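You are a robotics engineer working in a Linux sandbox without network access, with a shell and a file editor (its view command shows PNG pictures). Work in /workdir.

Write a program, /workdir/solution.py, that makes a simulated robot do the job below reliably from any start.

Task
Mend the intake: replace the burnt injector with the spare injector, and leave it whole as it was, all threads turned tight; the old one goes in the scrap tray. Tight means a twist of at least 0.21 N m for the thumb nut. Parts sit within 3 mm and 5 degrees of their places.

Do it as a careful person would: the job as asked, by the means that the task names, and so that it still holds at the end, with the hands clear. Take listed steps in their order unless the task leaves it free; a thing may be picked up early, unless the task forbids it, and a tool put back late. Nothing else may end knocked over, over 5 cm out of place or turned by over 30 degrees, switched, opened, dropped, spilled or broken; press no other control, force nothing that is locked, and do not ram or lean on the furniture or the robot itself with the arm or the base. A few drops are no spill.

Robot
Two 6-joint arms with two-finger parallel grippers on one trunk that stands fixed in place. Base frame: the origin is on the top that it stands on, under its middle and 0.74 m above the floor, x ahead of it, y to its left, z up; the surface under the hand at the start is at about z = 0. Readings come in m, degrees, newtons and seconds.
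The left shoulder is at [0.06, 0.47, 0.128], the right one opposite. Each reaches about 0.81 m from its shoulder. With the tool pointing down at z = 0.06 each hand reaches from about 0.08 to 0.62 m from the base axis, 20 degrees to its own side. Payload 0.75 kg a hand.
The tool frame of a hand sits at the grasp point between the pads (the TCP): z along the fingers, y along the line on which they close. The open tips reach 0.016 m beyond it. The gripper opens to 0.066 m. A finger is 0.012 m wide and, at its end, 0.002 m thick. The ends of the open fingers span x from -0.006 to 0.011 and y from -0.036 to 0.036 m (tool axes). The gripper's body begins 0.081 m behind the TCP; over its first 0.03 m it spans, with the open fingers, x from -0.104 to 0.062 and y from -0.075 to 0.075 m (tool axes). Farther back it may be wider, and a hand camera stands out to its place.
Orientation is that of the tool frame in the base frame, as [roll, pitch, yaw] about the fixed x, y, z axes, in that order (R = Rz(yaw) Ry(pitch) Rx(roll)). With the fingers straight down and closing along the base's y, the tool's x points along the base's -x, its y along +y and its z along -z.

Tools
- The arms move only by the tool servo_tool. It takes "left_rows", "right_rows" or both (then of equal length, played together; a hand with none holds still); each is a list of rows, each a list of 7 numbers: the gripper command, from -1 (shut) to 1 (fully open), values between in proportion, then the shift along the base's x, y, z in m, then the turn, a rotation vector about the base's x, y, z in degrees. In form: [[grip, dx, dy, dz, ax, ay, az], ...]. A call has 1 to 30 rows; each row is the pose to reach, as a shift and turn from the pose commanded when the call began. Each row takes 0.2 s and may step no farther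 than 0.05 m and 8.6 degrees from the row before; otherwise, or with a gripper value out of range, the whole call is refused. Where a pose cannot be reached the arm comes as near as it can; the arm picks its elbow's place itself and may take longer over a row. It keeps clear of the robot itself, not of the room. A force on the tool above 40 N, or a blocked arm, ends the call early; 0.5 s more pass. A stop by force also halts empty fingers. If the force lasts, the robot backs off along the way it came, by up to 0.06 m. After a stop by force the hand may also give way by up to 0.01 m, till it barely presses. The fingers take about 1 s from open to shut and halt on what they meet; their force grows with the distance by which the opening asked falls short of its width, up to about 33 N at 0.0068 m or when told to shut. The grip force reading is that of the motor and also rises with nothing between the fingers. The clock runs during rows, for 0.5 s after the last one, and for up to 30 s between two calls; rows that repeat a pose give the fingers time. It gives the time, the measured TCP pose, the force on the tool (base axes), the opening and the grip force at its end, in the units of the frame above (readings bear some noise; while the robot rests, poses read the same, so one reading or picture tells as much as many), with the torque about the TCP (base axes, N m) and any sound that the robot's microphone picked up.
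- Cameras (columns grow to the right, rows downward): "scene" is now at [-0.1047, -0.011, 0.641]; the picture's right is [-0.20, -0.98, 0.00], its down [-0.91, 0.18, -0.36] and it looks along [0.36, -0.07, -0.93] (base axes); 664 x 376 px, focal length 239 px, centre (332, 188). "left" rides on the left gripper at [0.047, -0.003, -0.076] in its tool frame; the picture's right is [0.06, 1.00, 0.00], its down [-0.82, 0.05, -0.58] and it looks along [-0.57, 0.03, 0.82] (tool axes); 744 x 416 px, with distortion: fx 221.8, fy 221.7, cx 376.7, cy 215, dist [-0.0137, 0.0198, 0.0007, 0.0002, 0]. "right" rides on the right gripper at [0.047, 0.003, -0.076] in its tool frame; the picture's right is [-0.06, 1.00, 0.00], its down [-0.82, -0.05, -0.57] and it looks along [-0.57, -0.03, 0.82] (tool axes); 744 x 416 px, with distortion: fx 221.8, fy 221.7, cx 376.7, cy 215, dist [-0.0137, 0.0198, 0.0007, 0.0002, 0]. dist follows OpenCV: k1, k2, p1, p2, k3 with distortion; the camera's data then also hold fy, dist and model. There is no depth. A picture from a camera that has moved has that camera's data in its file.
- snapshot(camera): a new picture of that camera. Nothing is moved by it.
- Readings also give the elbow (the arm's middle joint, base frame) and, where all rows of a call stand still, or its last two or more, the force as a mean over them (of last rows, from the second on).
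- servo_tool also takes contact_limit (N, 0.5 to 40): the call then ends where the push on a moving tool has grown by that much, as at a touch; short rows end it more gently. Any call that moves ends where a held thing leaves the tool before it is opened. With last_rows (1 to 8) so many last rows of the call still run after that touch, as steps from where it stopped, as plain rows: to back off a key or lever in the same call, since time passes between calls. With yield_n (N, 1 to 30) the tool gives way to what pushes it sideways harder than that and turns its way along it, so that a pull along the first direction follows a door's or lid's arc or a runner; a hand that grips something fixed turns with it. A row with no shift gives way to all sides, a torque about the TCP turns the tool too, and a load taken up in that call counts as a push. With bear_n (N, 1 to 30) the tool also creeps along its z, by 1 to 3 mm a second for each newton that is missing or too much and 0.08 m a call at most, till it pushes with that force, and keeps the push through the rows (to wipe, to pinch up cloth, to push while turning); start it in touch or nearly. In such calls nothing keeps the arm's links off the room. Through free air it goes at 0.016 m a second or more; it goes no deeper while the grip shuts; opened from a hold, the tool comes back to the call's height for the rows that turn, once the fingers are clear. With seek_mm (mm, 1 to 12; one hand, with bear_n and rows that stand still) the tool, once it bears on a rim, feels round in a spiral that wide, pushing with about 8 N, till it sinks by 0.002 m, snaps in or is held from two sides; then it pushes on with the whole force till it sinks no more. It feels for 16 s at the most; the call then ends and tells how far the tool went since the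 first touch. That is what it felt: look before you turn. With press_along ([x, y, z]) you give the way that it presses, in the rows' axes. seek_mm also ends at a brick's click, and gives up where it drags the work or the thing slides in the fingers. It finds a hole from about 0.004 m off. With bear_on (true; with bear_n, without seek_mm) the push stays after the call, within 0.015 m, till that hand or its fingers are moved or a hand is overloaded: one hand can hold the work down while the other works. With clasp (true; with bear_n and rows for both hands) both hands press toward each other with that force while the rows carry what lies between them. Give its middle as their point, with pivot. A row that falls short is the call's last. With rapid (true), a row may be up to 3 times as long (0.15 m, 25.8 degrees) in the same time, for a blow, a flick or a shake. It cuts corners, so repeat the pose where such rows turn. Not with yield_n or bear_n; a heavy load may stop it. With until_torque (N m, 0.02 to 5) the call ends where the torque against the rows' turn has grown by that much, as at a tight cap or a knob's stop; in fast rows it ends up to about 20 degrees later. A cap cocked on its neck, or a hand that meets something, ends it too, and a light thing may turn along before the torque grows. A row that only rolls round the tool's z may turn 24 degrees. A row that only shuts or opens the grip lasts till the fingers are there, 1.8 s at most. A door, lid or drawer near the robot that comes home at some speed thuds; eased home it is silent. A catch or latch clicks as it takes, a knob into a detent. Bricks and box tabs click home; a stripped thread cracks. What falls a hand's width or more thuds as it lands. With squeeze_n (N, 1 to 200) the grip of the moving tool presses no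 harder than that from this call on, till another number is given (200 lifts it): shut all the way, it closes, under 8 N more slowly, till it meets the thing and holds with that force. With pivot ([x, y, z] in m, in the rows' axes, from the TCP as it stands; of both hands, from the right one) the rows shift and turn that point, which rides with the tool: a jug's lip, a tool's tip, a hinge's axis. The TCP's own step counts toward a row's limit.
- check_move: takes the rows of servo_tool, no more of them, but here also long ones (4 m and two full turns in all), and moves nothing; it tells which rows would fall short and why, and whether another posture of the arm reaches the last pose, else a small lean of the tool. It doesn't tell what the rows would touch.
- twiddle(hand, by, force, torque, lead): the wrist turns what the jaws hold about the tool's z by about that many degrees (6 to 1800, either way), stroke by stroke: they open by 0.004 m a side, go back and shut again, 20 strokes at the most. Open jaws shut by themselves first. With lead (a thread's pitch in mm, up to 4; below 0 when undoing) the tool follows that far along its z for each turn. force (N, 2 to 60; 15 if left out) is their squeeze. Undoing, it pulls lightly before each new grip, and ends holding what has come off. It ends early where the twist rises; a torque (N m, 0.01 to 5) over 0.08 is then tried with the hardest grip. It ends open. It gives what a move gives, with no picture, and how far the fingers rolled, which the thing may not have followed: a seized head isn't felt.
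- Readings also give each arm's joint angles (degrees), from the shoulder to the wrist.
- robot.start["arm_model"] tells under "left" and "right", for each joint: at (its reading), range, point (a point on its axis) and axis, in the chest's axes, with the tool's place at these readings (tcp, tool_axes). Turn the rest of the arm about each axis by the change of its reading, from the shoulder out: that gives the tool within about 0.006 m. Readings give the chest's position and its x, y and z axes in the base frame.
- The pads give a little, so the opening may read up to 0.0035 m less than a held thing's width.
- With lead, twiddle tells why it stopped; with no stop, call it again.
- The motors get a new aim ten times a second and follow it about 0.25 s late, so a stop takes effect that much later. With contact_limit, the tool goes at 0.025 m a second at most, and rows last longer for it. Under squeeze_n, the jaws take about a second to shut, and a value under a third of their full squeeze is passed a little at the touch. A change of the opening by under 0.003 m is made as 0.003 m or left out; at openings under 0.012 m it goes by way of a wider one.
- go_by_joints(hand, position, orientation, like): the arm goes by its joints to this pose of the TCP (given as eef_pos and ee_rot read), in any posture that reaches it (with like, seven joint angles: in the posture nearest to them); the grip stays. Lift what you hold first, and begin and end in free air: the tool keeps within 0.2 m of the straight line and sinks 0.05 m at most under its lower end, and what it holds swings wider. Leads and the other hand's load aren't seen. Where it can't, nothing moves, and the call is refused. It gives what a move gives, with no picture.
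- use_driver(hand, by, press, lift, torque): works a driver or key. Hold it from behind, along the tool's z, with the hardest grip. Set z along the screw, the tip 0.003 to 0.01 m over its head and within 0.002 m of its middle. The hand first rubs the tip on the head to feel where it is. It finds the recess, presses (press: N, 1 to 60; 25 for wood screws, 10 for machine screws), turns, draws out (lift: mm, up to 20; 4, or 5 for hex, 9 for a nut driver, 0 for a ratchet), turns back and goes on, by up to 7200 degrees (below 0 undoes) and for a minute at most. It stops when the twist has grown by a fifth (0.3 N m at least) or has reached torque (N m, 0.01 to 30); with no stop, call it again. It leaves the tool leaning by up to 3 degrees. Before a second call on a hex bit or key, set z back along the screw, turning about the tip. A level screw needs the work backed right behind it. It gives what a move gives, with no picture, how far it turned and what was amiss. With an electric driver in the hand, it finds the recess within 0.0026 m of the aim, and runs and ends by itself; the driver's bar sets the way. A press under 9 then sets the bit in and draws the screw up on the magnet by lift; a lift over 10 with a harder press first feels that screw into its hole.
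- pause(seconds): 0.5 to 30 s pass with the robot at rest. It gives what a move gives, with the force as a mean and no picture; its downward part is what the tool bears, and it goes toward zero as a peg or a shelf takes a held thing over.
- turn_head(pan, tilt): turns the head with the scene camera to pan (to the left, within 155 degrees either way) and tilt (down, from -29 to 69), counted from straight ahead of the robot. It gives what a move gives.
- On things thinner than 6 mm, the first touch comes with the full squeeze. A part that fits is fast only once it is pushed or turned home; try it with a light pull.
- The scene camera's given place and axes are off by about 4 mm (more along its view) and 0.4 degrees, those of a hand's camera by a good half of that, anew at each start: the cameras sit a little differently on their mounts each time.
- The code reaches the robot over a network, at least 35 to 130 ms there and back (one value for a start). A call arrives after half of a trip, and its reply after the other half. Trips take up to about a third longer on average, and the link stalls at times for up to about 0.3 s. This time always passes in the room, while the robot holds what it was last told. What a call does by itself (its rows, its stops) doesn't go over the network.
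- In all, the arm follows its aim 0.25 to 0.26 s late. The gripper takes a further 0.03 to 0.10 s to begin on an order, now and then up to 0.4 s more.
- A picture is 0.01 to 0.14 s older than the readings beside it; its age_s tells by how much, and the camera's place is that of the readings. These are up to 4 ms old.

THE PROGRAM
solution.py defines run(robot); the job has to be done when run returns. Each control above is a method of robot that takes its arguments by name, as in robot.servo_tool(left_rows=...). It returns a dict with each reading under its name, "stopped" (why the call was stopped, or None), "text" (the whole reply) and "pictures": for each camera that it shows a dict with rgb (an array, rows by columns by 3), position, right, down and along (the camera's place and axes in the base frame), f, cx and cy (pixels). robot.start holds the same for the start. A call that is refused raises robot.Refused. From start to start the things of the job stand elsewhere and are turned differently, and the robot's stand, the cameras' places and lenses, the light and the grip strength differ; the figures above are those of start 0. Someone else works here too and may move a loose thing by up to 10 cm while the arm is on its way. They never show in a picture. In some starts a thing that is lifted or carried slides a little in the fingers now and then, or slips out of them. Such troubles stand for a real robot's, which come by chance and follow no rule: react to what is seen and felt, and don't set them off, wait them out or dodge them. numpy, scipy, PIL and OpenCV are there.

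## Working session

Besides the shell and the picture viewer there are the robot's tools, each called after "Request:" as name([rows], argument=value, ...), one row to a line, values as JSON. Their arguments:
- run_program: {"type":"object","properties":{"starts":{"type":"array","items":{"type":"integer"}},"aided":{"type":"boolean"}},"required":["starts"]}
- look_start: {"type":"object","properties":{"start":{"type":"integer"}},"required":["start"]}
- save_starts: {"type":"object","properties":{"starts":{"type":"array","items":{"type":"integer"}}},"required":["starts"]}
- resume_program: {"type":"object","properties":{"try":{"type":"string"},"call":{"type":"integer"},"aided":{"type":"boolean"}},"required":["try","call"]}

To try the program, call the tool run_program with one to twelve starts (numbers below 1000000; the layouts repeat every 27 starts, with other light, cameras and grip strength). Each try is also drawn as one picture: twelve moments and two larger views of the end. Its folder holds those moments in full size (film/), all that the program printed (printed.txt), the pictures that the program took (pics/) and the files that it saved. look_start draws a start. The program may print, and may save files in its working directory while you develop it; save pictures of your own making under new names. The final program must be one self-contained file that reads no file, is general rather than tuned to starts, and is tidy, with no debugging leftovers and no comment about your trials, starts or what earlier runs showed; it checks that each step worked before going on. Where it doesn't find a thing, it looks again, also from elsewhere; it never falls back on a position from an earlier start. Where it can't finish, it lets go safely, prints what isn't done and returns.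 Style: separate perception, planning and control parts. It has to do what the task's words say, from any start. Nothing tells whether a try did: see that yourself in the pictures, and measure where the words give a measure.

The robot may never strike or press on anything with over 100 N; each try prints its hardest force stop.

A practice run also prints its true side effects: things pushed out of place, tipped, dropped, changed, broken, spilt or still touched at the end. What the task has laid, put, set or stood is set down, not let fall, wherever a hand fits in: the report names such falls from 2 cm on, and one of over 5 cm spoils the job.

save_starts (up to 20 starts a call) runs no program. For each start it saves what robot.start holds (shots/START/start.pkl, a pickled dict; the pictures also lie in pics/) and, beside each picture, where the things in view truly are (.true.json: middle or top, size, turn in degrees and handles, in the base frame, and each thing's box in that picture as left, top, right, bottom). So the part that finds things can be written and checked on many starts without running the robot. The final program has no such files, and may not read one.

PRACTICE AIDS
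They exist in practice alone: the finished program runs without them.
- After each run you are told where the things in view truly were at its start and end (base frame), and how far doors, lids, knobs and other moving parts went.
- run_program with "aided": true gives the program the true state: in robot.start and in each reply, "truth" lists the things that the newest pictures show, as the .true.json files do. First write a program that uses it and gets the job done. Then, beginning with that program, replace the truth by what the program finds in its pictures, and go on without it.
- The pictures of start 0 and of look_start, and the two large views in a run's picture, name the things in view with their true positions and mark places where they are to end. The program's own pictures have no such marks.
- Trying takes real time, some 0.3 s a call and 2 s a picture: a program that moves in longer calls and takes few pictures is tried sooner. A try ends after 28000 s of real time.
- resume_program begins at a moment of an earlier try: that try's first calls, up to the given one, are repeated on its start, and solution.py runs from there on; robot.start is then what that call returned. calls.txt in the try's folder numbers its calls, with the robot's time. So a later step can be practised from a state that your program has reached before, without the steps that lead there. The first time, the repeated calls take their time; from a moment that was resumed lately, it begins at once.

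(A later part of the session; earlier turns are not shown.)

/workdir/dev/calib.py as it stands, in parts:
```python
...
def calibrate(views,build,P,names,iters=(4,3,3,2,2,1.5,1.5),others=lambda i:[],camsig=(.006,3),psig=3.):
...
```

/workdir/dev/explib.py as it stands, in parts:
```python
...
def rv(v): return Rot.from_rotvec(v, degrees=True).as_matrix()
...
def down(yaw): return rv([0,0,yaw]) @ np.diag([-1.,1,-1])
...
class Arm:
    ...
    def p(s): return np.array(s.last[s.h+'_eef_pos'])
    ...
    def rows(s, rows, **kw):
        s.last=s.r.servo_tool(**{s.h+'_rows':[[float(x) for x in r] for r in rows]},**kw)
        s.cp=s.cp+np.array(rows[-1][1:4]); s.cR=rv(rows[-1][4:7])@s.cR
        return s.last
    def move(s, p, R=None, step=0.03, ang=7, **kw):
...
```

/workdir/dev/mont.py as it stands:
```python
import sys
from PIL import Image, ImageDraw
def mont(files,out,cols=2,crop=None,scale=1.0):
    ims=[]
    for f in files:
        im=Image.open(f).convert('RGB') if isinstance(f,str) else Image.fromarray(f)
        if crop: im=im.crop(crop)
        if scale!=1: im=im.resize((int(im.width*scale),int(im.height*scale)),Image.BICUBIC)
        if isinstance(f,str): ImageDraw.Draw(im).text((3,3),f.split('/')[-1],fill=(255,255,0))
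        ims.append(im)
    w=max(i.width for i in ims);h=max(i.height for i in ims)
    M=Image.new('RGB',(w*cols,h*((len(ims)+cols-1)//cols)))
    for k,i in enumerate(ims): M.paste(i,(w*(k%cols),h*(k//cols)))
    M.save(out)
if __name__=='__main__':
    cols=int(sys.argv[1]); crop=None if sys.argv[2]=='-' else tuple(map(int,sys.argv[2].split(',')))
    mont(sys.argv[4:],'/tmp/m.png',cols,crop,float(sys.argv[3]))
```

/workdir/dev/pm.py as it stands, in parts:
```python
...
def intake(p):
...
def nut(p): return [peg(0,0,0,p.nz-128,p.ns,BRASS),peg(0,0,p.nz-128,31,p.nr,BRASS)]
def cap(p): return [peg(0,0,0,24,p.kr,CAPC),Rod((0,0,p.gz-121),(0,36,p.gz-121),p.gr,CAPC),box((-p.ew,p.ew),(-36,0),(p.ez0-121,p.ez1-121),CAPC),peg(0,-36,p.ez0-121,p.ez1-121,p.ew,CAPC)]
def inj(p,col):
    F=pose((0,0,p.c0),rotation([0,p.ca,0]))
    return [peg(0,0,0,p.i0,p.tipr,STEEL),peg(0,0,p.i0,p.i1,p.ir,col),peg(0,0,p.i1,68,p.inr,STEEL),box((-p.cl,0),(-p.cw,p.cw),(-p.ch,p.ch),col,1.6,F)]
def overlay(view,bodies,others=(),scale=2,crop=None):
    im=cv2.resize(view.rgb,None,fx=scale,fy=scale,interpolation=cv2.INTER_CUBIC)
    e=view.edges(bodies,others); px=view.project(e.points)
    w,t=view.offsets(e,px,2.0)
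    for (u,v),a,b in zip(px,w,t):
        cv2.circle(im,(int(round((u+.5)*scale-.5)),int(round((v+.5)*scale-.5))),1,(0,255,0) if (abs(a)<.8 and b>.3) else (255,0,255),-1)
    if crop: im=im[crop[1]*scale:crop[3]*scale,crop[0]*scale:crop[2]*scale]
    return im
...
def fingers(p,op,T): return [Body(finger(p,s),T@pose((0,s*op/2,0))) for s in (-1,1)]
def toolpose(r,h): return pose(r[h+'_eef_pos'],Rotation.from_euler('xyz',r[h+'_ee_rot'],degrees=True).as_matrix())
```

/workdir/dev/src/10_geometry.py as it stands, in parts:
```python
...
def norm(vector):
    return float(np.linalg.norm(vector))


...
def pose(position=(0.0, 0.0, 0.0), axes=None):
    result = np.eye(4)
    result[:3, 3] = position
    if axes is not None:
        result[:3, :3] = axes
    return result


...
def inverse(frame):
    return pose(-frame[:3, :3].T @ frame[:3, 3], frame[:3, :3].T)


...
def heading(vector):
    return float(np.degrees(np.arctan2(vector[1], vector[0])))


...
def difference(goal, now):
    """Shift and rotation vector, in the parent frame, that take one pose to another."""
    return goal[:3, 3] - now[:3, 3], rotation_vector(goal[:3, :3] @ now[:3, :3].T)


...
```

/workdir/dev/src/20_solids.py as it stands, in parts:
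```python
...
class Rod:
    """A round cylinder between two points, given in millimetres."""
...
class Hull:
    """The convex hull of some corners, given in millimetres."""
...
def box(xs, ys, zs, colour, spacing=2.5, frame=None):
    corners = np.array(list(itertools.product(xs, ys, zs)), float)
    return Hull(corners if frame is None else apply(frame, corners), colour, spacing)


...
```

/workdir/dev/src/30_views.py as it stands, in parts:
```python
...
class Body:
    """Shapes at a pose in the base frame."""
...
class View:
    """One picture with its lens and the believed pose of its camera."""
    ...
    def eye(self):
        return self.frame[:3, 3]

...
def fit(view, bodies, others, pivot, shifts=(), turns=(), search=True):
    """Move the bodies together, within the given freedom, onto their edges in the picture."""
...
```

View /tmp/m.png

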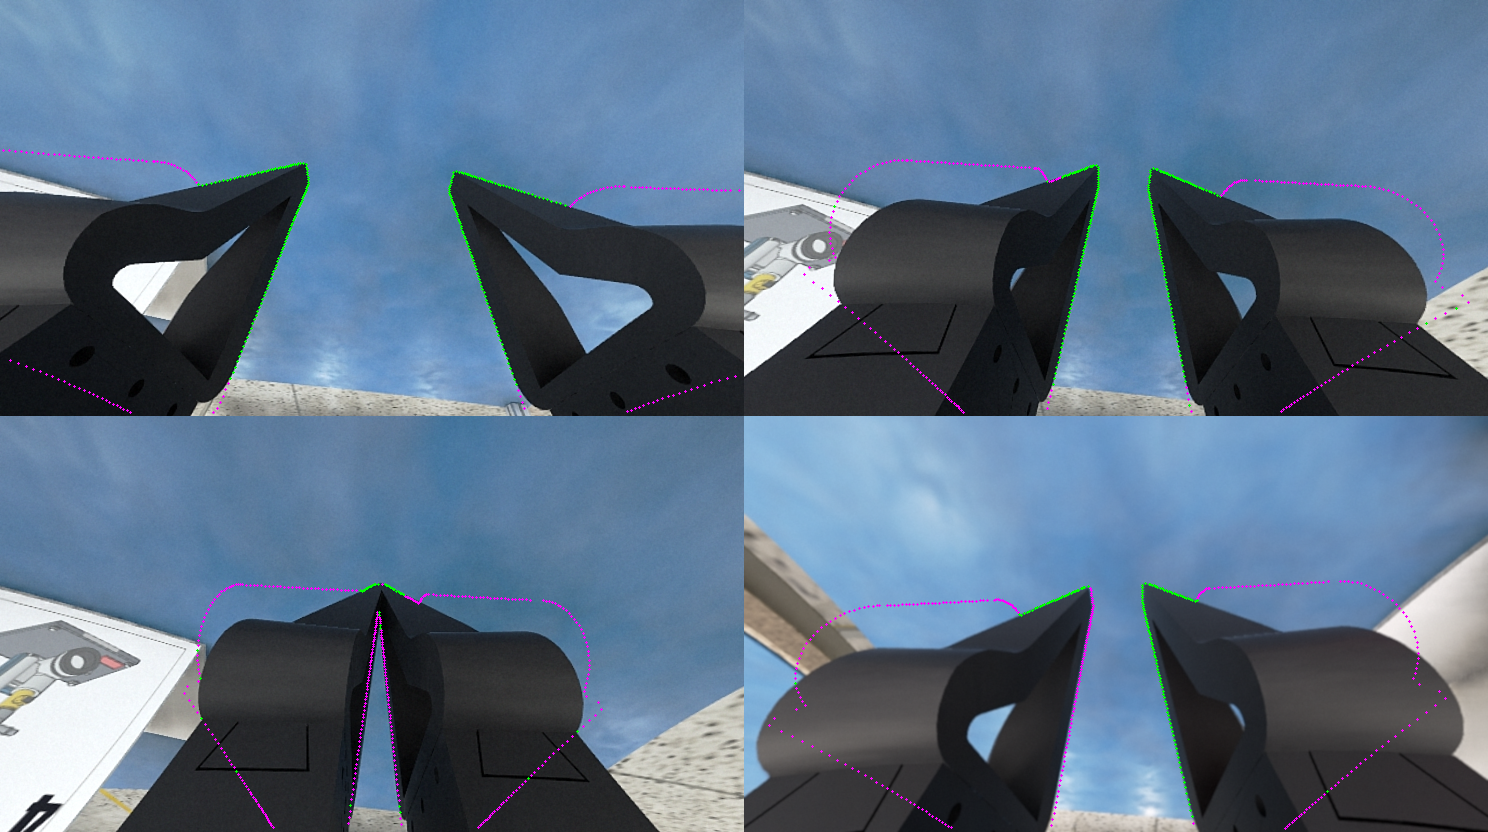

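```bash
cd /workdir/dev; cat >> pm.py <<'EOF'
FP0=dict(t0=-1.5,t1=9,zt=15.5,ty=2,ti=0,b0=-25,b1=22,bi=6,bo=24,ux=19.4,uz=-51.2,ur=9.5,u0=5.6,u1=24.2,kx=25,kz=-59)
def finger(p,s):
    c=[(x,s*y,p.zt) for x in (p.t0,p.t1) for y in (p.ti,p.ty)]+[(x,s*y,-58) for x in (p.b0,p.b1) for y in (p.bi,p.bo)]
    return [Hull(c,FING,1.2),Rod((p.ux,s*p.u0,p.uz),(p.ux,s*p.u1,p.uz),p.ur,FING,.6),box((p.b0,p.kx),(s*p.u0,s*p.u1),(-85,-58),FING,1)]
EOF
cat > t3.py <<'EOF'
from calib import *
from mont import mont
import glob
L=pickle.load(open('../runs/006_start31/log.pkl','rb'))
items=[]
for l in L[:12]:
    h='left' if 'left' in l['name'] else 'right'
    items.append((View(l['pic']),toolpose(l['read'],h),l['read'][h+'_opening'],h))
for f in sorted(glob.glob('../shots/*/start.pkl')):
    s=pickle.load(open(f,'rb'))
    for h in ('left','right'): items.append((View(s['pictures'][h]),toolpose(s,h),s[h+'_opening'],h))
views=[i[0] for i in items]; f0=[v.frame.copy() for v in views]
def build(p,i): return fingers(p,items[i][2],items[i][1])
P=dict(FP0)
def place(idx):
  for i in idx:
    v=views[i]; v.frame=f0[i].copy()
    m=fit(v,build(NS(**P),i),[],v.eye,np.eye(3)*.0015,np.eye(3)*.2); v.frame=inverse(m.motion)@v.frame
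names=[n for n in FP0 if n not in('kz',)]
place(range(12))
P=calibrate(views[:12],build,P,names,iters=(10,6,4,3,2,2),camsig=(.0005,.02),psig=1)
place(range(len(views)))
def offs(): return np.array([np.r_[(inverse(it[1])@v.frame)[:3,3]-(inverse(it[1])@f)[:3,3]]*1000 for it,v,f in zip(items,views,f0)])
P=calibrate(views,build,P,names,iters=(6,4,3,2,2),camsig=(.0005,.02),psig=1)
pickle.dump(P,open('FP.pkl','wb'))
d=offs(); print(np.round(d[:12],1),np.median(d[12:],0),d[12:].mean(0),d[12:].std(0))
mont([overlay(views[i],build(NS(**P),i),[],1) for i in (0,3,5,9)],'/tmp/m.png',2)
EOF
time python3 t3.py | grep -v '^ *0\.' | cut -c1-200
```

```text
10 0.489 [0.57 0.55 0.51 0.49 0.46 0.38 0.59 0.59 0.45 0.44 0.41 0.43]
6 0.559 [0.6  0.63 0.66 0.62 0.55 0.4  0.62 0.65 0.45 0.58 0.5  0.45]
4 0.626 [0.7  0.71 0.71 0.68 0.61 0.43 0.72 0.74 0.56 0.63 0.55 0.46]
3 0.703 [0.81 0.79 0.79 0.75 0.68 0.47 0.83 0.82 0.66 0.72 0.62 0.49]
2 0.716 [0.82 0.79 0.79 0.76 0.69 0.49 0.84 0.83 0.69 0.75 0.64 0.51]
2 0.725 [0.83 0.8  0.79 0.75 0.7  0.51 0.85 0.83 0.7  0.75 0.65 0.53]
t0=-1.6, t1=8.1, zt=14.4, ty=1.6, ti=-0.2, b0=-25.4, b1=25.3, bi=6.2, bo=26.2, ux=18.6, uz=-51.4, ur=9.2, u0=6.0, u1=23.7, kx=24.2
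6 0.804 [0.84 0.81 0.82 0.76 0.7  0.53 0.89 0.85 0.86 0.76 0.66 0.56 0.8  0.79
4 0.814 [0.84 0.85 0.8  0.77 0.71 0.51 0.9  0.86 0.82 0.75 0.67 0.53 0.81 0.81
3 0.818 [0.84 0.85 0.8  0.77 0.72 0.51 0.9  0.86 0.82 0.75 0.69 0.54 0.81 0.82
2 0.821 [0.84 0.85 0.8  0.77 0.72 0.51 0.9  0.85 0.82 0.76 0.7  0.54 0.81 0.81
2 0.823 [0.84 0.85 0.8  0.76 0.73 0.52 0.9  0.86 0.83 0.77 0.71 0.55 0.82 0.82
t0=-1.8, t1=8.1, zt=14.5, ty=1.7, ti=-0.1, b0=-25.9, b1=24.7, bi=6.4, bo=27.9, ux=19.2, uz=-52.1, ur=9.0, u0=6.2, u1=23.7, kx=24.6
[[-0.5 -0.4 -1.8]
 [-0.9 -0.  -1.9]
 [-1.1 -0.1 -1.5]
 [-1.3  0.5 -1.5]
 [-1.3  0.6 -1. ]
 [-0.9  0.1 -1.5]
 [ 0.1  2.2  2.8]
 [-0.1  2.6  2.8]
 [-0.4  2.   2.6]
 [-0.4  1.3  2.5]
 [-0.6  1.3  2.9]
 [-0.2  1.6  2.3]] [ 0.33319964  0.56313598 -1.24506013] [ 0.4321181   0.36170688 -0.97440832] [2.08210424 1.62536784 2.54471423]
real	0m55.145s
user	0m53.861s
sys	0m2.554s
```

View /tmp/m.png

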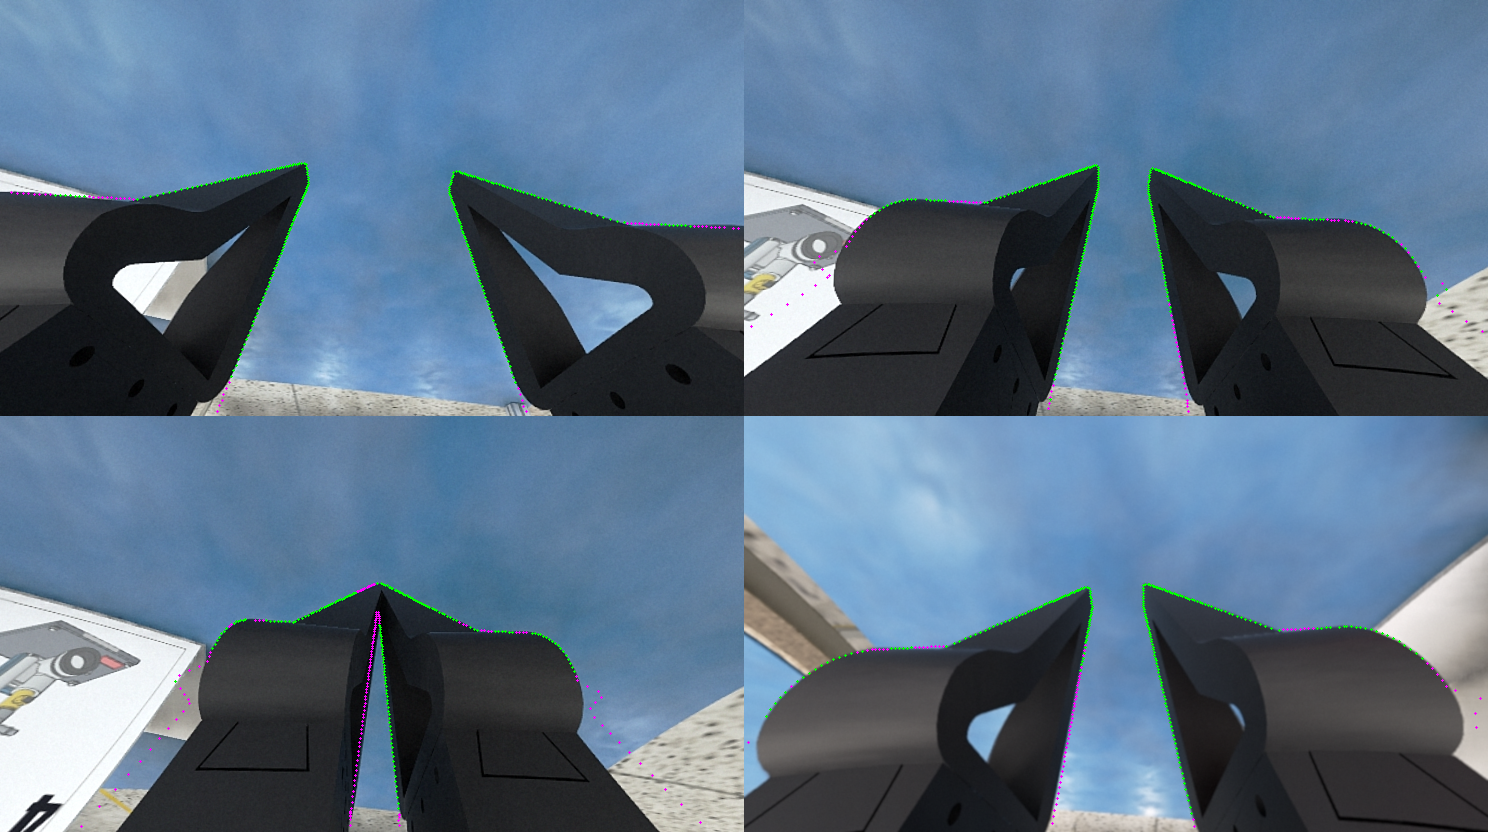

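```bash
cd /workdir/dev; cat > src/40_arm.py <<'EOF'


# ======================================================================================
# Planning, part 1: the arms' kinematics
# ======================================================================================

MOVING_JOINTS = [0, 1, 3, 4, 5, 6]


def about_z(angle):
    c, s = np.cos(np.radians(angle)), np.sin(np.radians(angle))
    return np.array([[c, -s, 0], [s, c, 0], [0, 0, 1]])


def about_y(angle):
    c, s = np.cos(np.radians(angle)), np.sin(np.radians(angle))
    return np.array([[c, 0, s], [0, 1, 0], [-s, 0, c]])


class Linkage:
    """An arm with waist, shoulder, elbow and a three-joint wrist, measured from its model."""

    def __init__(self, model, chest):
        points, at = np.array(model["point"]) + chest, np.array(model["at"])
        self.side = float(np.sign(model["axis"][0][2]))
        self.shoulder, elbow, wrist = points[1], points[3], points[5]
        self.upper, self.fore = norm(elbow - self.shoulder), norm(wrist - elbow)
        self.hand = norm(np.array(model["tcp"]) + chest - wrist)
        upper_arm = about_z(-self.side * at[0]) @ (elbow - self.shoulder)
        self.crook = float(np.degrees(np.arctan2(upper_arm[0], upper_arm[2]))) - at[1]
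        self.limits = np.array(model["range"])[MOVING_JOINTS]

    def forward(self, q):
        """The tool's pose, and the places of elbow and wrist."""
        waist = about_z(self.side * q[0])
        elbow = self.shoulder + self.upper * (waist @ about_y(q[1] + self.crook))[:, 2]
        forearm = waist @ about_y(q[1] + q[2])
        wrist = elbow + self.fore * forearm[:, 2]
        axes = forearm @ about_z(self.side * q[3]) @ about_y(q[4]) @ about_z(self.side * q[5])
        return pose(wrist + self.hand * axes[:, 2], axes), elbow, wrist

    def solve(self, tool):
        """Joint angles (elbow up, wrist bent down) for a tool pose, or None beyond reach."""
        reach = tool[:3, 3] - self.hand * tool[:3, 2] - self.shoulder
        span = norm(reach)
        if not 0.1 < span < self.upper + self.fore:
            return None
        bend = np.arccos((span ** 2 - self.upper ** 2 - self.fore ** 2) / (2 * self.upper * self.fore))
        lean = np.arctan2(norm(reach[:2]), reach[2])
        lean -= np.arctan2(self.fore * np.sin(bend), self.upper + self.fore * np.cos(bend))
        waist, shoulder, elbow = heading(reach), np.degrees(lean) - self.crook, np.degrees(bend) + self.crook
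        rest = (about_z(waist) @ about_y(shoulder + elbow)).T @ tool[:3, :3]
        roll, spin = heading(rest[:2, 2]), heading([-rest[2, 0], rest[2, 1]])
        pitch = np.degrees(np.arccos(np.clip(rest[2, 2], -1, 1)))
        return np.array([self.side * waist, shoulder, elbow, self.side * roll, pitch, self.side * spin])
EOF
cat >> pm.py <<'EOF'
exec(open('/workdir/dev/src/40_arm.py').read())
FP0=dict(t0=-2.2,t1=7.7,zt=15.5,ty=1.7,ti=-.1,b0=-26.3,b1=24.3,bi=6.4,bo=27.9,ux=18.8,uz=-51.1,ur=9.0,u0=6.2,u1=23.7,kx=22,kz=-59)
EOF
cat > t4.py <<'EOF'
from calib import *
from scipy.optimize import least_squares
np.set_printoptions(suppress=True,linewidth=200,precision=1)
P=pickle.load(open('P1.pkl','rb')); p=NS(**P); F=pose((.12,.05,0))
B=[Body(intake(p),F),Body(rest(p),F),Body(nut(p),F@pose((0,-.036,.128))),Body(cap(p),F@pose((0,0,.121))),Body(inj(p,BROWN),F@pose((0,0,.066)))]
s=pickle.load(open('../shots/4/start.pkl','rb'))
L=pickle.load(open('../runs/003_start4/log.pkl','rb')); L2=pickle.load(open('../runs/004_start4/log.pkl','rb'));L3=pickle.load(open('../runs/006_start31/log.pkl','rb'))
for h,items,l0 in (('left',L[1:9]+[L[10]]+L2[2:5]+L2[9:13],L[0]),('right',L3[12:19],L3[6])):
    K=Linkage(s['arm_model'][h],np.array(s['chest position'])); print(K.upper,K.fore,K.hand,K.crook)
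    v=View(l0['pic']);T=toolpose(l0['read'],h)
    m=fit(v,fingers(NS(**FP0),.066,T),[],v.eye,np.eye(3)*.002,np.eye(3)*.2); mount=inverse(T)@inverse(m.motion)@v.frame; print(m.share,mount[:3,3]*1000)
    D=[]
    for l in items:
        v=View(l['pic']);T=toolpose(l['read'],h); q=np.array(l['read'][h+'_joint angles'])[MOVING_JOINTS]
        m=fit(v,B,fingers(NS(**FP0),.066,v.frame@inverse(mount)),v.eye,np.eye(3)*.006,np.eye(3)*3)
        A=inverse(m.motion)@v.frame@inverse(mount); D.append((K.solve(T),A))
        dp,dr=difference(A,T)
        print('%.2f'%m.share,q,'fk',difference(K.forward(q)[0],T)[0]*1000,'err',dp*1000,dr,'dq',K.solve(A)-K.solve(T))
    def res(z): return np.concatenate([np.r_[difference(A,K.forward(q+z)[0])[0]*1000,difference(A,K.forward(q+z)[0])[1]] for q,A in D])
    r=least_squares(res,np.zeros(6)); print(r.x); print(r.fun.reshape(-1,6))
EOF
python3 t4.py
```

```text
0.3058496689551911 0.30000869987385365 0.19973670168499338 11.226307337095001
0.8069592061513947 [ 48.1  -1.5 -75.5]
0.78 [ 78.1  14.6  65.   -0.3 100.9  77.9] fk [-0.1 -0.1 -0.2] err [-0.8  6.5  3.3] [0.2 3.3 0.8] dq [-1.6 -0.7  0.4  3.2  1.2 -0.1]
0.75 [79.2 14.2 77.7 -0.4 89.  79.3] fk [ 0.1 -0.1  0.2] err [-1.   5.6  4. ] [0.2 3.3 1.5] dq [-1.5 -0.6  0.2  3.2  1.3 -0.1]
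0.66 [79.4 16.9 73.2  0.3 90.2 35.1] fk [ 0.1  0.  -0.2] err [-0.5  6.1  3.3] [0.4 3.3 1.4] dq [-1.5 -0.5  0.2  3.1  1.4 -0.1]
0.67 [81.9 18.9 70.   0.8 91.9 -7.5] fk [-0.5 -0.1  0.1] err [-0.1  6.9  3.7] [0.7 3.  1.7] dq [-1.4 -0.6  0.4  2.9  1.4  0.4]
0.59 [ 82.9  18.3  72.1   0.9  91.7 -51.5] fk [ 0.2  0.3 -0. ] err [0.5 6.3 3.8] [0.8 2.7 1.5] dq [-1.3 -0.5  0.2  2.6  1.5  0.2]
0.67 [ 83.   16.6  74.6   0.5  91.5 -96.2] fk [-0.3  0.1 -0.3] err [0.4 6.  3.6] [0.5 2.5 1.7] dq [-1.3 -0.7  0.4  2.5  1.1  0.4]
0.64 [ 80.2   0.2  95.6   0.8  85.1 -10.7] fk [ 0.3 -0.3  0.2] err [-1.   5.8  3.5] [0.8 3.1 1.4] dq [-1.6 -0.3 -0.2  2.9  1.8 -0.4]
0.65 [ 80.2   0.6 103.5   0.8  75.8 -10.4] fk [-0.  -0.2  0.1] err [-1.3  5.1  4.9] [1.2 3.  2. ] dq [-1.5 -0.1 -0.7  2.8  2.6 -0.1]
0.59 [ 77.4  -7.9 124.9  12.2  34.5 -20.9] fk [-0.2  0.1 -0.4] err [2.2 3.7 3.6] [1.5 3.2 2.1] dq [-1.6 -0.  -1.2  2.7  3.6  0. ]
0.69 [  68.2   18.1   70.6   18.6  100.6 -109.6] fk [ 0.3 -0.   0.6] err [1.5 4.6 7.3] [-0.   2.2  0.9] dq [-1.3 -0.4 -0.2  2.1  1.5  0.1]
0.58 [  61.7   22.9   73.1   30.6  101.8 -116.7] fk [ 0.4 -0.2  0.5] err [1.4 3.2 8.7] [-0.3  1.9  0.8] dq [-1.1 -0.5 -0.2  1.9  1.3  0.3]
0.46 [  57.4   29.4   73.5   41.3  106.2 -121.4] fk [0.4 0.2 0.2] err [2.4 3.  8.9] [-0.5  2.5  1.3] dq [-1.3 -0.5  0.5  2.4  1.1  0.3]
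0.73 [ 52.5 -23.7 140.1  24.9  42.3 127.7] fk [-0.2 -0.1  0.1] err [1.1 1.  5.1] [-1.7  3.   2.1] dq [-2.5 -0.4 -0.2  4.1  1.9 -1.7]
0.61 [ 32.8 -24.6 158.6  80.2  43.1  60.9] fk [ 0.1 -0.1  0.3] err [ 7.9 -1.1  9.8] [-3.1  1.8  2.2] dq [-2.8  0.2 -0.4  2.5  2.9 -0.5]
0.68 [ 72.8 -26.6 144.6  53.   16.5 118. ] fk [ 0.  -0.2  0.3] err [3.2 0.2 5.1] [-0.6  3.4  1.5] dq [-1.9 -0.3 -0.5  2.9  2.3 -0.1]
0.65 [ 71.1 -21.6 155.4 140.3  27.   29.3] fk [ 0.2 -0.1  0.1] err [10.7 -0.8 10.6] [-2.3  2.3  2.6] dq [-1.9 -0.7 -0.4  0.5  1.2  2.3]
[-1.5 -0.3 -0.2  2.8  1.6  0.1]
[[-0.8  0.4 -0.4 -0.3  0.3 -0.2]
 [-1.   0.2  0.2 -0.3  0.3 -0.2]
 [-0.9  0.5 -0.7 -0.1  0.3 -0.1]
 [-1.   1.3 -0.5  0.1  0.1  0.2]
 [-0.4  0.9 -0.4  0.1 -0.2 -0. ]
 [-0.2  0.6 -0.6 -0.2 -0.4  0.1]
 [ 0.6  0.9 -0.1  0.2  0.1 -0.4]
 [ 0.1  0.6  1.5  0.6  0.1 -0.2]
 [-0.4  0.4  1.6  1.1  0.3 -0.5]
 [ 1.1  0.2 -0.3  0.1 -0.8 -0.1]
 [-0.3 -0.  -1.2  0.3 -1.  -0.2]
 [-1.6  0.5 -2.8  0.5 -0.3  0.2]
 [ 2.4  0.5  1.3 -0.6  0.1 -0.1]
 [ 2.2  1.2  0.3 -0.3  0.3 -0.2]
 [ 0.7 -0.7  1.6 -0.1  0.2 -0.1]
 [ 0.3  0.8  0.7  0.3  0.3 -0.2]]
0.30591433441406435 0.3000145663130376 0.1997273641742663 11.232161769642488
0.8710955397883365 [ 46.3   4.3 -72.4]
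0.55 [79.8 32.5 50.8 -0.8 97.9 79.4] fk [-0.2  0.1  0.1] err [  9.9 -13.3   1.5] [-4.7 -1.6 -1.8] dq [-0.5  1.2 -2.2 -2.4  5.3  0.8]
0.63 [ 81.2  37.9  42.3  -0.8 100.6  36.9] fk [-0.5 -0.   0.6] err [ 10.3 -13.7   1.6] [-5.  -1.7 -1.7] dq [-0.4  1.7 -3.  -2.5  6.   0.6]
0.60 [82.9 35.  48.2  0.1 98.1 -6.3] fk [ 0.3 -0.4  0.3] err [ 11.3 -14.2   1.2] [-5.1 -2.  -1.6] dq [-0.5  1.3 -2.2 -2.6  5.7  0.6]
0.58 [82.6 17.8 78.6  0.1 84.4 -7.6] fk [-0.2  0.4  0.2] err [ 13.  -13.6   1.6] [-5.1 -2.  -1. ] dq [-0.7  1.  -1.6 -2.6  5.4  0.5]
0.57 [ 80.5  24.   64.8   0.5  91.8 -54.3] fk [-0.3  0.2 -0. ] err [ 12.3 -13.7   2.1] [-5.1 -2.2 -1.3] dq [-0.5  1.2 -2.1 -3.1  5.6  0.6]
0.52 [ 79.1  24.8  63.3   0.7  93.2 -90.8] fk [ 0.7  0.3 -0.1] err [ 12.  -13.1   1.6] [-5.  -2.3 -1.3] dq [-0.4  1.3 -2.1 -3.1  5.4  0.7]
0.45 [ 75.6  26.3  66.    0.8  88.3 -94.4] fk [ 0.2 -0.1  0.6] err [ 10.9 -12.9   1.6] [-5.2 -2.2 -1.1] dq [-0.3  1.3 -2.3 -3.3  5.4  0.9]
[-0.4  1.  -1.7 -3.   5.   0.7]
[[-1.2  0.9  0.   0.1  0.6 -0.1]
 [-1.   0.8  0.6 -0.3  0.5  0.1]
 [-0.6 -0.5 -0.  -0.4  0.5  0. ]
 [ 1.1 -1.7 -0.7 -0.4  0.5 -0.1]
 [ 0.9 -0.5  0.4 -0.4  0.  -0. ]
 [ 0.9  0.4 -0.2 -0.2 -0.1 -0.1]
 [ 0.5  1.1  0.1 -0.2 -0.3 -0. ]]
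```

```bash
cd /workdir/dev; cat > e4.py <<'EOF'
def run(robot):
    a=Arm(robot,'left'); D=[]
    def rec(tag): D.append((tag,a.cp.copy(),a.cR.copy(),{k:v for k,v in a.last.items() if k not in('pictures','truth')}))
    a.move([0.2,0.2,0.31],down(0)); rec('m'); a.move([0.12,0.05,0.25],down(-45)); rec('m'); a.move([0.12,0.05,0.21]); rec('m')
    for k in range(3):
        a.last=robot.pause(seconds=1); rec('pause')
    for ax in range(3):
        for s in (1,-1):
            for k in range(6):
                d=np.eye(3)[ax]*s*.002
                a.rows([[1,*d,0,0,0]]); rec('ax%d %d'%(ax,s))
    for amp in (0.006,0.01):
      for pre in (1,-1):
        a.move(a.cp+[0,0.01*pre,0.02*pre]); a.move(a.cp-[0,0.01*pre,0.02*pre]); rec('pre')
        a.rows([[1,*(np.array([.3,.5,1])*amp*(-1)**(k//2)*(1-k//2/6)),0,0,0] for k in range(12)]+[[1,0,0,0,0,0,0]]); rec('dither')
    rng=np.random.default_rng(0)
    for k in range(30):
        a.move(np.array([.15,.13,.24])+rng.uniform(-1,1,3)*[.05,.1,.04],rv(rng.uniform(-8,8,3))@down(-45+rng.uniform(-20,20))); rec('r')
    pickle.dump(D,open('d.pkl','wb'))
EOF
cat explib.py e4.py > ../solution.py
```

```text
(no output)
```

Request:
run_program(starts=[58])

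```text
start 58: the program ran to its end; ended at 102 s after 84 calls; force stops 0; side effects: none; picture: runs/007_start58/film.png
truly, at the start (base frame, m): spare injector middle [0.188, 0.178, 0.034], turned -153.0 degrees; fuel cap middle [0.12, 0.045, 0.133], turned -90.0 degrees; thumb nut middle [0.12, 0.014, 0.143], turned -90.0 degrees; burnt injector middle [0.113, 0.05, 0.1], turned -90.0 degrees; intake scrap top [0.179, -0.149, 0.004], turned -74.0 degrees; injector change leaflet middle [0.43, 0.01, 0.133], turned -106.0 degrees
truly, at the end (base frame, m): spare injector middle [0.188, 0.178, 0.034], turned -153.0 degrees; fuel cap middle [0.12, 0.045, 0.133], turned -90.0 degrees; thumb nut middle [0.12, 0.014, 0.143], turned -90.0 degrees; burnt injector middle [0.113, 0.05, 0.1], turned -90.0 degrees; intake scrap top [0.179, -0.149, 0.004], turned -74.0 degrees; injector change leaflet middle [0.43, 0.01, 0.133], turned -106.0 degrees; scrap tray middle [0.179, -0.149, 0.023], turned -74.0 degrees
```

```bash
cd /workdir/dev; cat > t5.py <<'EOF'
from pm import *
import pickle
np.set_printoptions(suppress=True,linewidth=200,precision=2)
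s=pickle.load(open('../shots/4/start.pkl','rb')); K=Linkage(s['arm_model']['left'],np.array(s['chest position']))
D=pickle.load(open('../runs/007_start58/d.pkl','rb'))
def jac(q):
    T=K.forward(q)[0]; return np.array([np.r_[difference(K.forward(q+1e-3*e)[0],T)[0],np.radians(difference(K.forward(q+1e-3*e)[0],T)[1])]/np.radians(1e-3) for e in np.eye(6)]).T
E=[];TA=[]
for tag,cp,cR,r in D:
    T=toolpose(r,'left'); q=K.solve(T); e=K.solve(pose(cp,cR))-q; tau=jac(q).T@np.r_[r['left_wrist_force'],r['left_torque']]
    if tag!='r': print('%-7s'%tag,np.round((T[:3,3]-[.12,.05,.21])*1000,1),np.round((T[:3,3]-cp)*1000,1),e,np.round(tau[:5],1))
    else: E.append(e);TA.append(tau)
E=np.array(E);TA=np.array(TA)
for j in range(6): print(j,np.polyfit(np.radians(E[:,j]),TA[:,j],1),np.corrcoef(E[:,j],TA[:,j])[0,1].round(2),np.percentile(E[:,j],[0,10,25,50,75,90,100]))
EOF
python3 t5.py
```

```text
m       [ 80.7 147.2 101. ] [ 0.7 -2.8  1. ] [-0.33 -0.7   0.93  0.33 -0.41 -0.05] [-0.  -0.  -1.6 -0.  -1. ]
m       [-3.   4.  39.7] [-3.   4.  -0.3] [-0.3   0.91 -1.35 -0.06  0.36 -1.11] [0.2 0.7 2.  0.1 1.2]
m       [-2.2  0.2  3. ] [-2.2  0.2  3. ] [-0.24  0.24  0.23 -0.1  -0.27 -0.75] [-0.  -0.7 -1.   0.  -0.4]
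pause   [-2.2  0.   2.3] [-2.2  0.   2.3] [-0.25  0.2   0.15 -0.1  -0.15 -0.75] [ 0.2 -0.6 -1.   0.1 -0.5]
pause   [-2.2  0.1  2.1] [-2.2  0.1  2.1] [-0.25  0.22  0.09 -0.1  -0.11 -0.75] [-0.1 -0.7 -0.8 -0.  -0.2]
pause   [-2.3  0.2  1.8] [-2.3  0.2  1.8] [-0.27  0.15  0.14 -0.08 -0.22 -0.77] [-0.1 -0.2 -0.7  0.  -0.4]
ax0 1   [-1.6  0.5  1.5] [-3.6  0.5  1.5] [-0.43  0.25 -0.06 -0.08 -0.12 -0.64] [ 0.3 -0.5 -0.9  0.2 -0.4]
ax0 1   [0.5 0.5 1.3] [-3.5  0.5  1.3] [-0.41  0.35 -0.24 -0.1   0.1  -0.61] [-0.1 -0.5 -0.3  0.   0.1]
ax0 1   [3.2 0.8 1.2] [-2.8  0.8  1.2] [-0.31  0.39 -0.32 -0.1   0.13 -0.51] [ 0.1 -0.5 -0.1  0.1  0.2]
ax0 1   [5.2 1.  1.2] [-2.8  1.   1.2] [-0.3   0.43 -0.39 -0.1   0.15 -0.5 ] [ 0.2 -0.4 -0.1  0.1  0.1]
ax0 1   [6.8 1.5 1. ] [-3.2  1.5  1. ] [-0.34  0.55 -0.59 -0.1   0.24 -0.55] [ 0.2 -0.5 -0.3  0.1  0.1]
ax0 1   [8.6 2.  0.1] [-3.4  2.   0.1] [-0.34  0.51 -0.7  -0.14  0.17 -0.54] [-0.2  0.1  1.3 -0.   0.9]
ax0 -1  [8.7 1.8 0.1] [-1.3  1.8  0.1] [-0.1   0.45 -0.62 -0.08  0.23 -0.3 ] [ 0.4 -0.4 -0.4  0.2  0. ]
ax0 -1  [8.7 1.8 0. ] [0.7 1.8 0. ] [ 0.17  0.38 -0.54 -0.08  0.22 -0.03] [-0.1 -0.4 -0.  -0.1  0.2]
ax0 -1  [7.2 1.4 0.1] [1.2 1.4 0.1] [ 0.23  0.29 -0.39 -0.08  0.16  0.03] [ 0.5 -0.3 -0.7  0.2 -0.3]
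ax0 -1  [5.  1.  0.1] [1.  1.  0.1] [ 0.22  0.16 -0.2  -0.14  0.02  0.02] [ 0.3 -0.1 -0.6  0.1 -0.4]
ax0 -1  [ 3.2  0.7 -0.1] [ 1.2  0.7 -0.1] [ 0.24  0.09 -0.15 -0.14  0.04  0.04] [-0.4 -0.7 -1.  -0.2 -0.4]
ax0 -1  [ 1.9  0.9 -0.8] [ 1.9  0.9 -0.8] [ 0.33  0.01 -0.17 -0.12 -0.    0.03] [-0.  -1.1 -1.7 -0.  -0.7]
ax1 1   [ 0.9  1.7 -2.2] [ 0.9 -0.3 -2.2] [ 0.19 -0.36  0.08 -0.16 -0.11 -0.11] [-0.2 -0.  -1.3 -0.1 -0.9]
ax1 1   [ 0.9  3.1 -5.4] [ 0.9 -0.9 -5.4] [ 0.15 -0.78  0.07 -0.1  -0.08 -0.15] [-0.2 -0.2 -2.1 -0.1 -1.5]
ax1 1   [ 0.5  5.2 -5.4] [ 0.5 -0.8 -5.4] [ 0.1  -0.75  0.02 -0.1  -0.07 -0.2 ] [-0.  -0.2 -2.2 -0.  -1.6]
ax1 1   [ 0.   7.2 -5.5] [ 0.  -0.8 -5.5] [ 0.03 -0.74 -0.03 -0.1  -0.04 -0.26] [-0.1 -0.4 -2.4 -0.1 -1.6]
ax1 1   [-0.2  8.9 -4.8] [-0.2 -1.1 -4.8] [-0.   -0.79  0.17 -0.1  -0.18 -0.3 ] [ 0.  -0.  -2.1 -0.  -1.6]
ax1 1   [-0.5 11.  -4.7] [-0.5 -1.  -4.7] [-0.04 -0.76  0.15 -0.1  -0.19 -0.34] [-0.4 -0.2 -2.2 -0.1 -1.4]
ax1 -1  [-0.5 11.1 -4.7] [-0.5  1.1 -4.7] [ 0.   -0.34 -0.43 -0.1  -0.03 -0.29] [ 0.1  0.3 -0.2  0.1 -0.4]
ax1 -1  [-0.5 11.3 -4.5] [-0.5  3.3 -4.5] [ 0.05  0.1  -1.   -0.1   0.1  -0.15] [-0.2  0.9  1.2 -0.1  0.4]
ax1 -1  [-0.5  9.7 -1.4] [-0.5  3.7 -1.4] [ 0.05  0.54 -1.02 -0.1   0.18 -0.15] [-0.3  0.8  2.2 -0.1  1.2]
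ax1 -1  [-0.1  7.5 -1.2] [-0.1  3.5 -1.2] [ 0.1   0.49 -0.92 -0.1   0.13 -0.1 ] [-0.5  0.4  1.9 -0.3  1.1]
ax1 -1  [ 0.2  5.6 -1.3] [ 0.2  3.6 -1.3] [ 0.14  0.51 -0.96 -0.1   0.15 -0.05] [-0.3  0.4  2.1 -0.2  1.3]
ax1 -1  [ 0.2  3.6 -1.1] [ 0.2  3.6 -1.1] [ 0.14  0.51 -0.93 -0.1   0.12 -0.16] [-0.3  0.4  1.8 -0.2  1.2]
ax2 1   [0.1 3.4 0.3] [ 0.1  3.4 -1.7] [ 0.1   0.53 -1.08 -0.04  0.32 -0.2 ] [0.2 0.7 2.2 0.1 1.3]
ax2 1   [-0.2  3.8  2.7] [-0.2  3.8 -1.3] [ 0.09  0.57 -1.05 -0.1   0.18 -0.21] [-0.1  0.4  1.8 -0.   1.1]
ax2 1   [-0.2  3.7  4.7] [-0.2  3.7 -1.3] [ 0.09  0.55 -1.03 -0.1   0.18 -0.11] [-0.4  0.7  2.1 -0.2  1.3]
ax2 1   [-0.3  3.7  7.7] [-0.3  3.7 -0.3] [ 0.08  0.55 -0.84 -0.1  -0.01 -0.12] [-0.1  0.8  2.2 -0.1  1.2]
ax2 1   [-0.4  4.1  8. ] [-0.4  4.1 -2. ] [ 0.06  0.55 -1.16 -0.08  0.17 -0.14] [-0.2  0.7  1.9 -0.1  1.1]
ax2 1   [-0.3  3.4 11.2] [-0.3  3.4 -0.8] [ 0.07  0.5  -0.86 -0.1   0.06 -0.13] [-0.3  0.5  2.  -0.1  1.3]
ax2 -1  [-0.2  2.6 11.3] [-0.2  2.6  1.3] [ 0.09  0.52 -0.48 -0.14 -0.06 -0.12] [-0.1 -0.5 -0.2 -0.1  0.1]
ax2 -1  [-0.2  1.3 11. ] [-0.2  1.3  3. ] [ 0.05  0.5  -0.13 -0.12 -0.03 -0.15] [-0.2 -1.  -1.1 -0.1 -0.3]
ax2 -1  [0.  1.2 9.7] [0.  1.2 3.7] [ 0.08  0.47  0.05 -0.12 -0.17 -0.12] [-0.2 -1.2 -1.2 -0.1 -0.2]
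ax2 -1  [0.  1.2 7.3] [0.  1.2 3.3] [ 0.04  0.43  0.02 -0.04 -0.17 -0.16] [ 0.1 -0.8 -1.  -0.  -0.4]
ax2 -1  [-0.1  1.3  4.2] [-0.1  1.3  2.2] [ 0.03  0.46 -0.23 -0.04  0.05 -0.17] [-0.3 -0.6 -0.9 -0.1 -0.3]
ax2 -1  [-0.1  1.   2.4] [-0.1  1.   2.4] [ 0.02  0.4  -0.11 -0.04 -0.01 -0.18] [ 0.  -0.7 -0.8  0.  -0.2]
pre     [-0.3  2.   4.8] [-0.3  2.   4.8] [ 0.03  0.7  -0.08 -0.06 -0.21 -0.17] [ 0.3 -0.9 -0.9  0.2 -0.2]
dither  [-0.7  0.8 -0.4] [-0.7  0.8 -0.4] [-0.01  0.17 -0.32 -0.14  0.13 -0.31] [-0.1 -0.2 -0.8 -0.1 -0.6]
pre     [ -0.7   1.3 -11.8] [ -0.7   1.3 -11.8] [ 0.   -0.82 -1.1  -0.15  0.4  -0.29] [ 0.3  0.9  0.4  0.1 -0.3]
dither  [-0.8  1.1 -5.1] [-0.8  1.1 -5.1] [-0.03 -0.23 -0.66 -0.12  0.22 -0.23] [-0.2  0.1 -0.2 -0.1 -0.3]
pre     [-0.7  1.   4.8] [-0.7  1.   4.8] [-0.02  0.46  0.27 -0.12 -0.39 -0.22] [ 0.1 -0.9 -0.6  0.   0. ]
dither  [-1.4  1.3 -2.7] [-1.4  1.3 -2.7] [-0.11  0.09 -0.65 -0.1   0.25 -0.31] [ 0.1 -0.   0.4  0.   0.3]
pre     [-1.6  2.3 -9.7] [-1.6  2.3 -9.7] [-0.12 -0.43 -1.25 -0.11  0.38 -0.31] [ 0.3  1.1  0.5  0.2 -0.3]
dither  [ 0.   1.  -2.5] [ 0.   1.  -2.5] [ 0.07 -0.01 -0.46 -0.1   0.17 -0.13] [-0.2  0.1  0.2 -0.1  0.1]
0 [-4.08  0.  ] -0.12 [-0.35 -0.24 -0.12  0.07  0.34  0.47  0.74]
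1 [9.49 0.13] 0.24 [-0.73 -0.48 -0.31  0.2   0.78  0.88  1.69]
2 [-79.23  -0.51] -0.77 [-3.55 -1.39 -0.83 -0.52  0.13  0.55  0.86]
3 [-2.47 -0.01] -0.16 [-1.03 -0.8  -0.58 -0.4  -0.15 -0.02  0.21]
4 [67.36  0.07] 0.58 [-1.03 -0.41 -0.25  0.01  0.19  0.45  1.79]
5 [-7.99  0.02] -0.86 [-0.72 -0.46 -0.32 -0.01  0.28  0.5   0.88]
```

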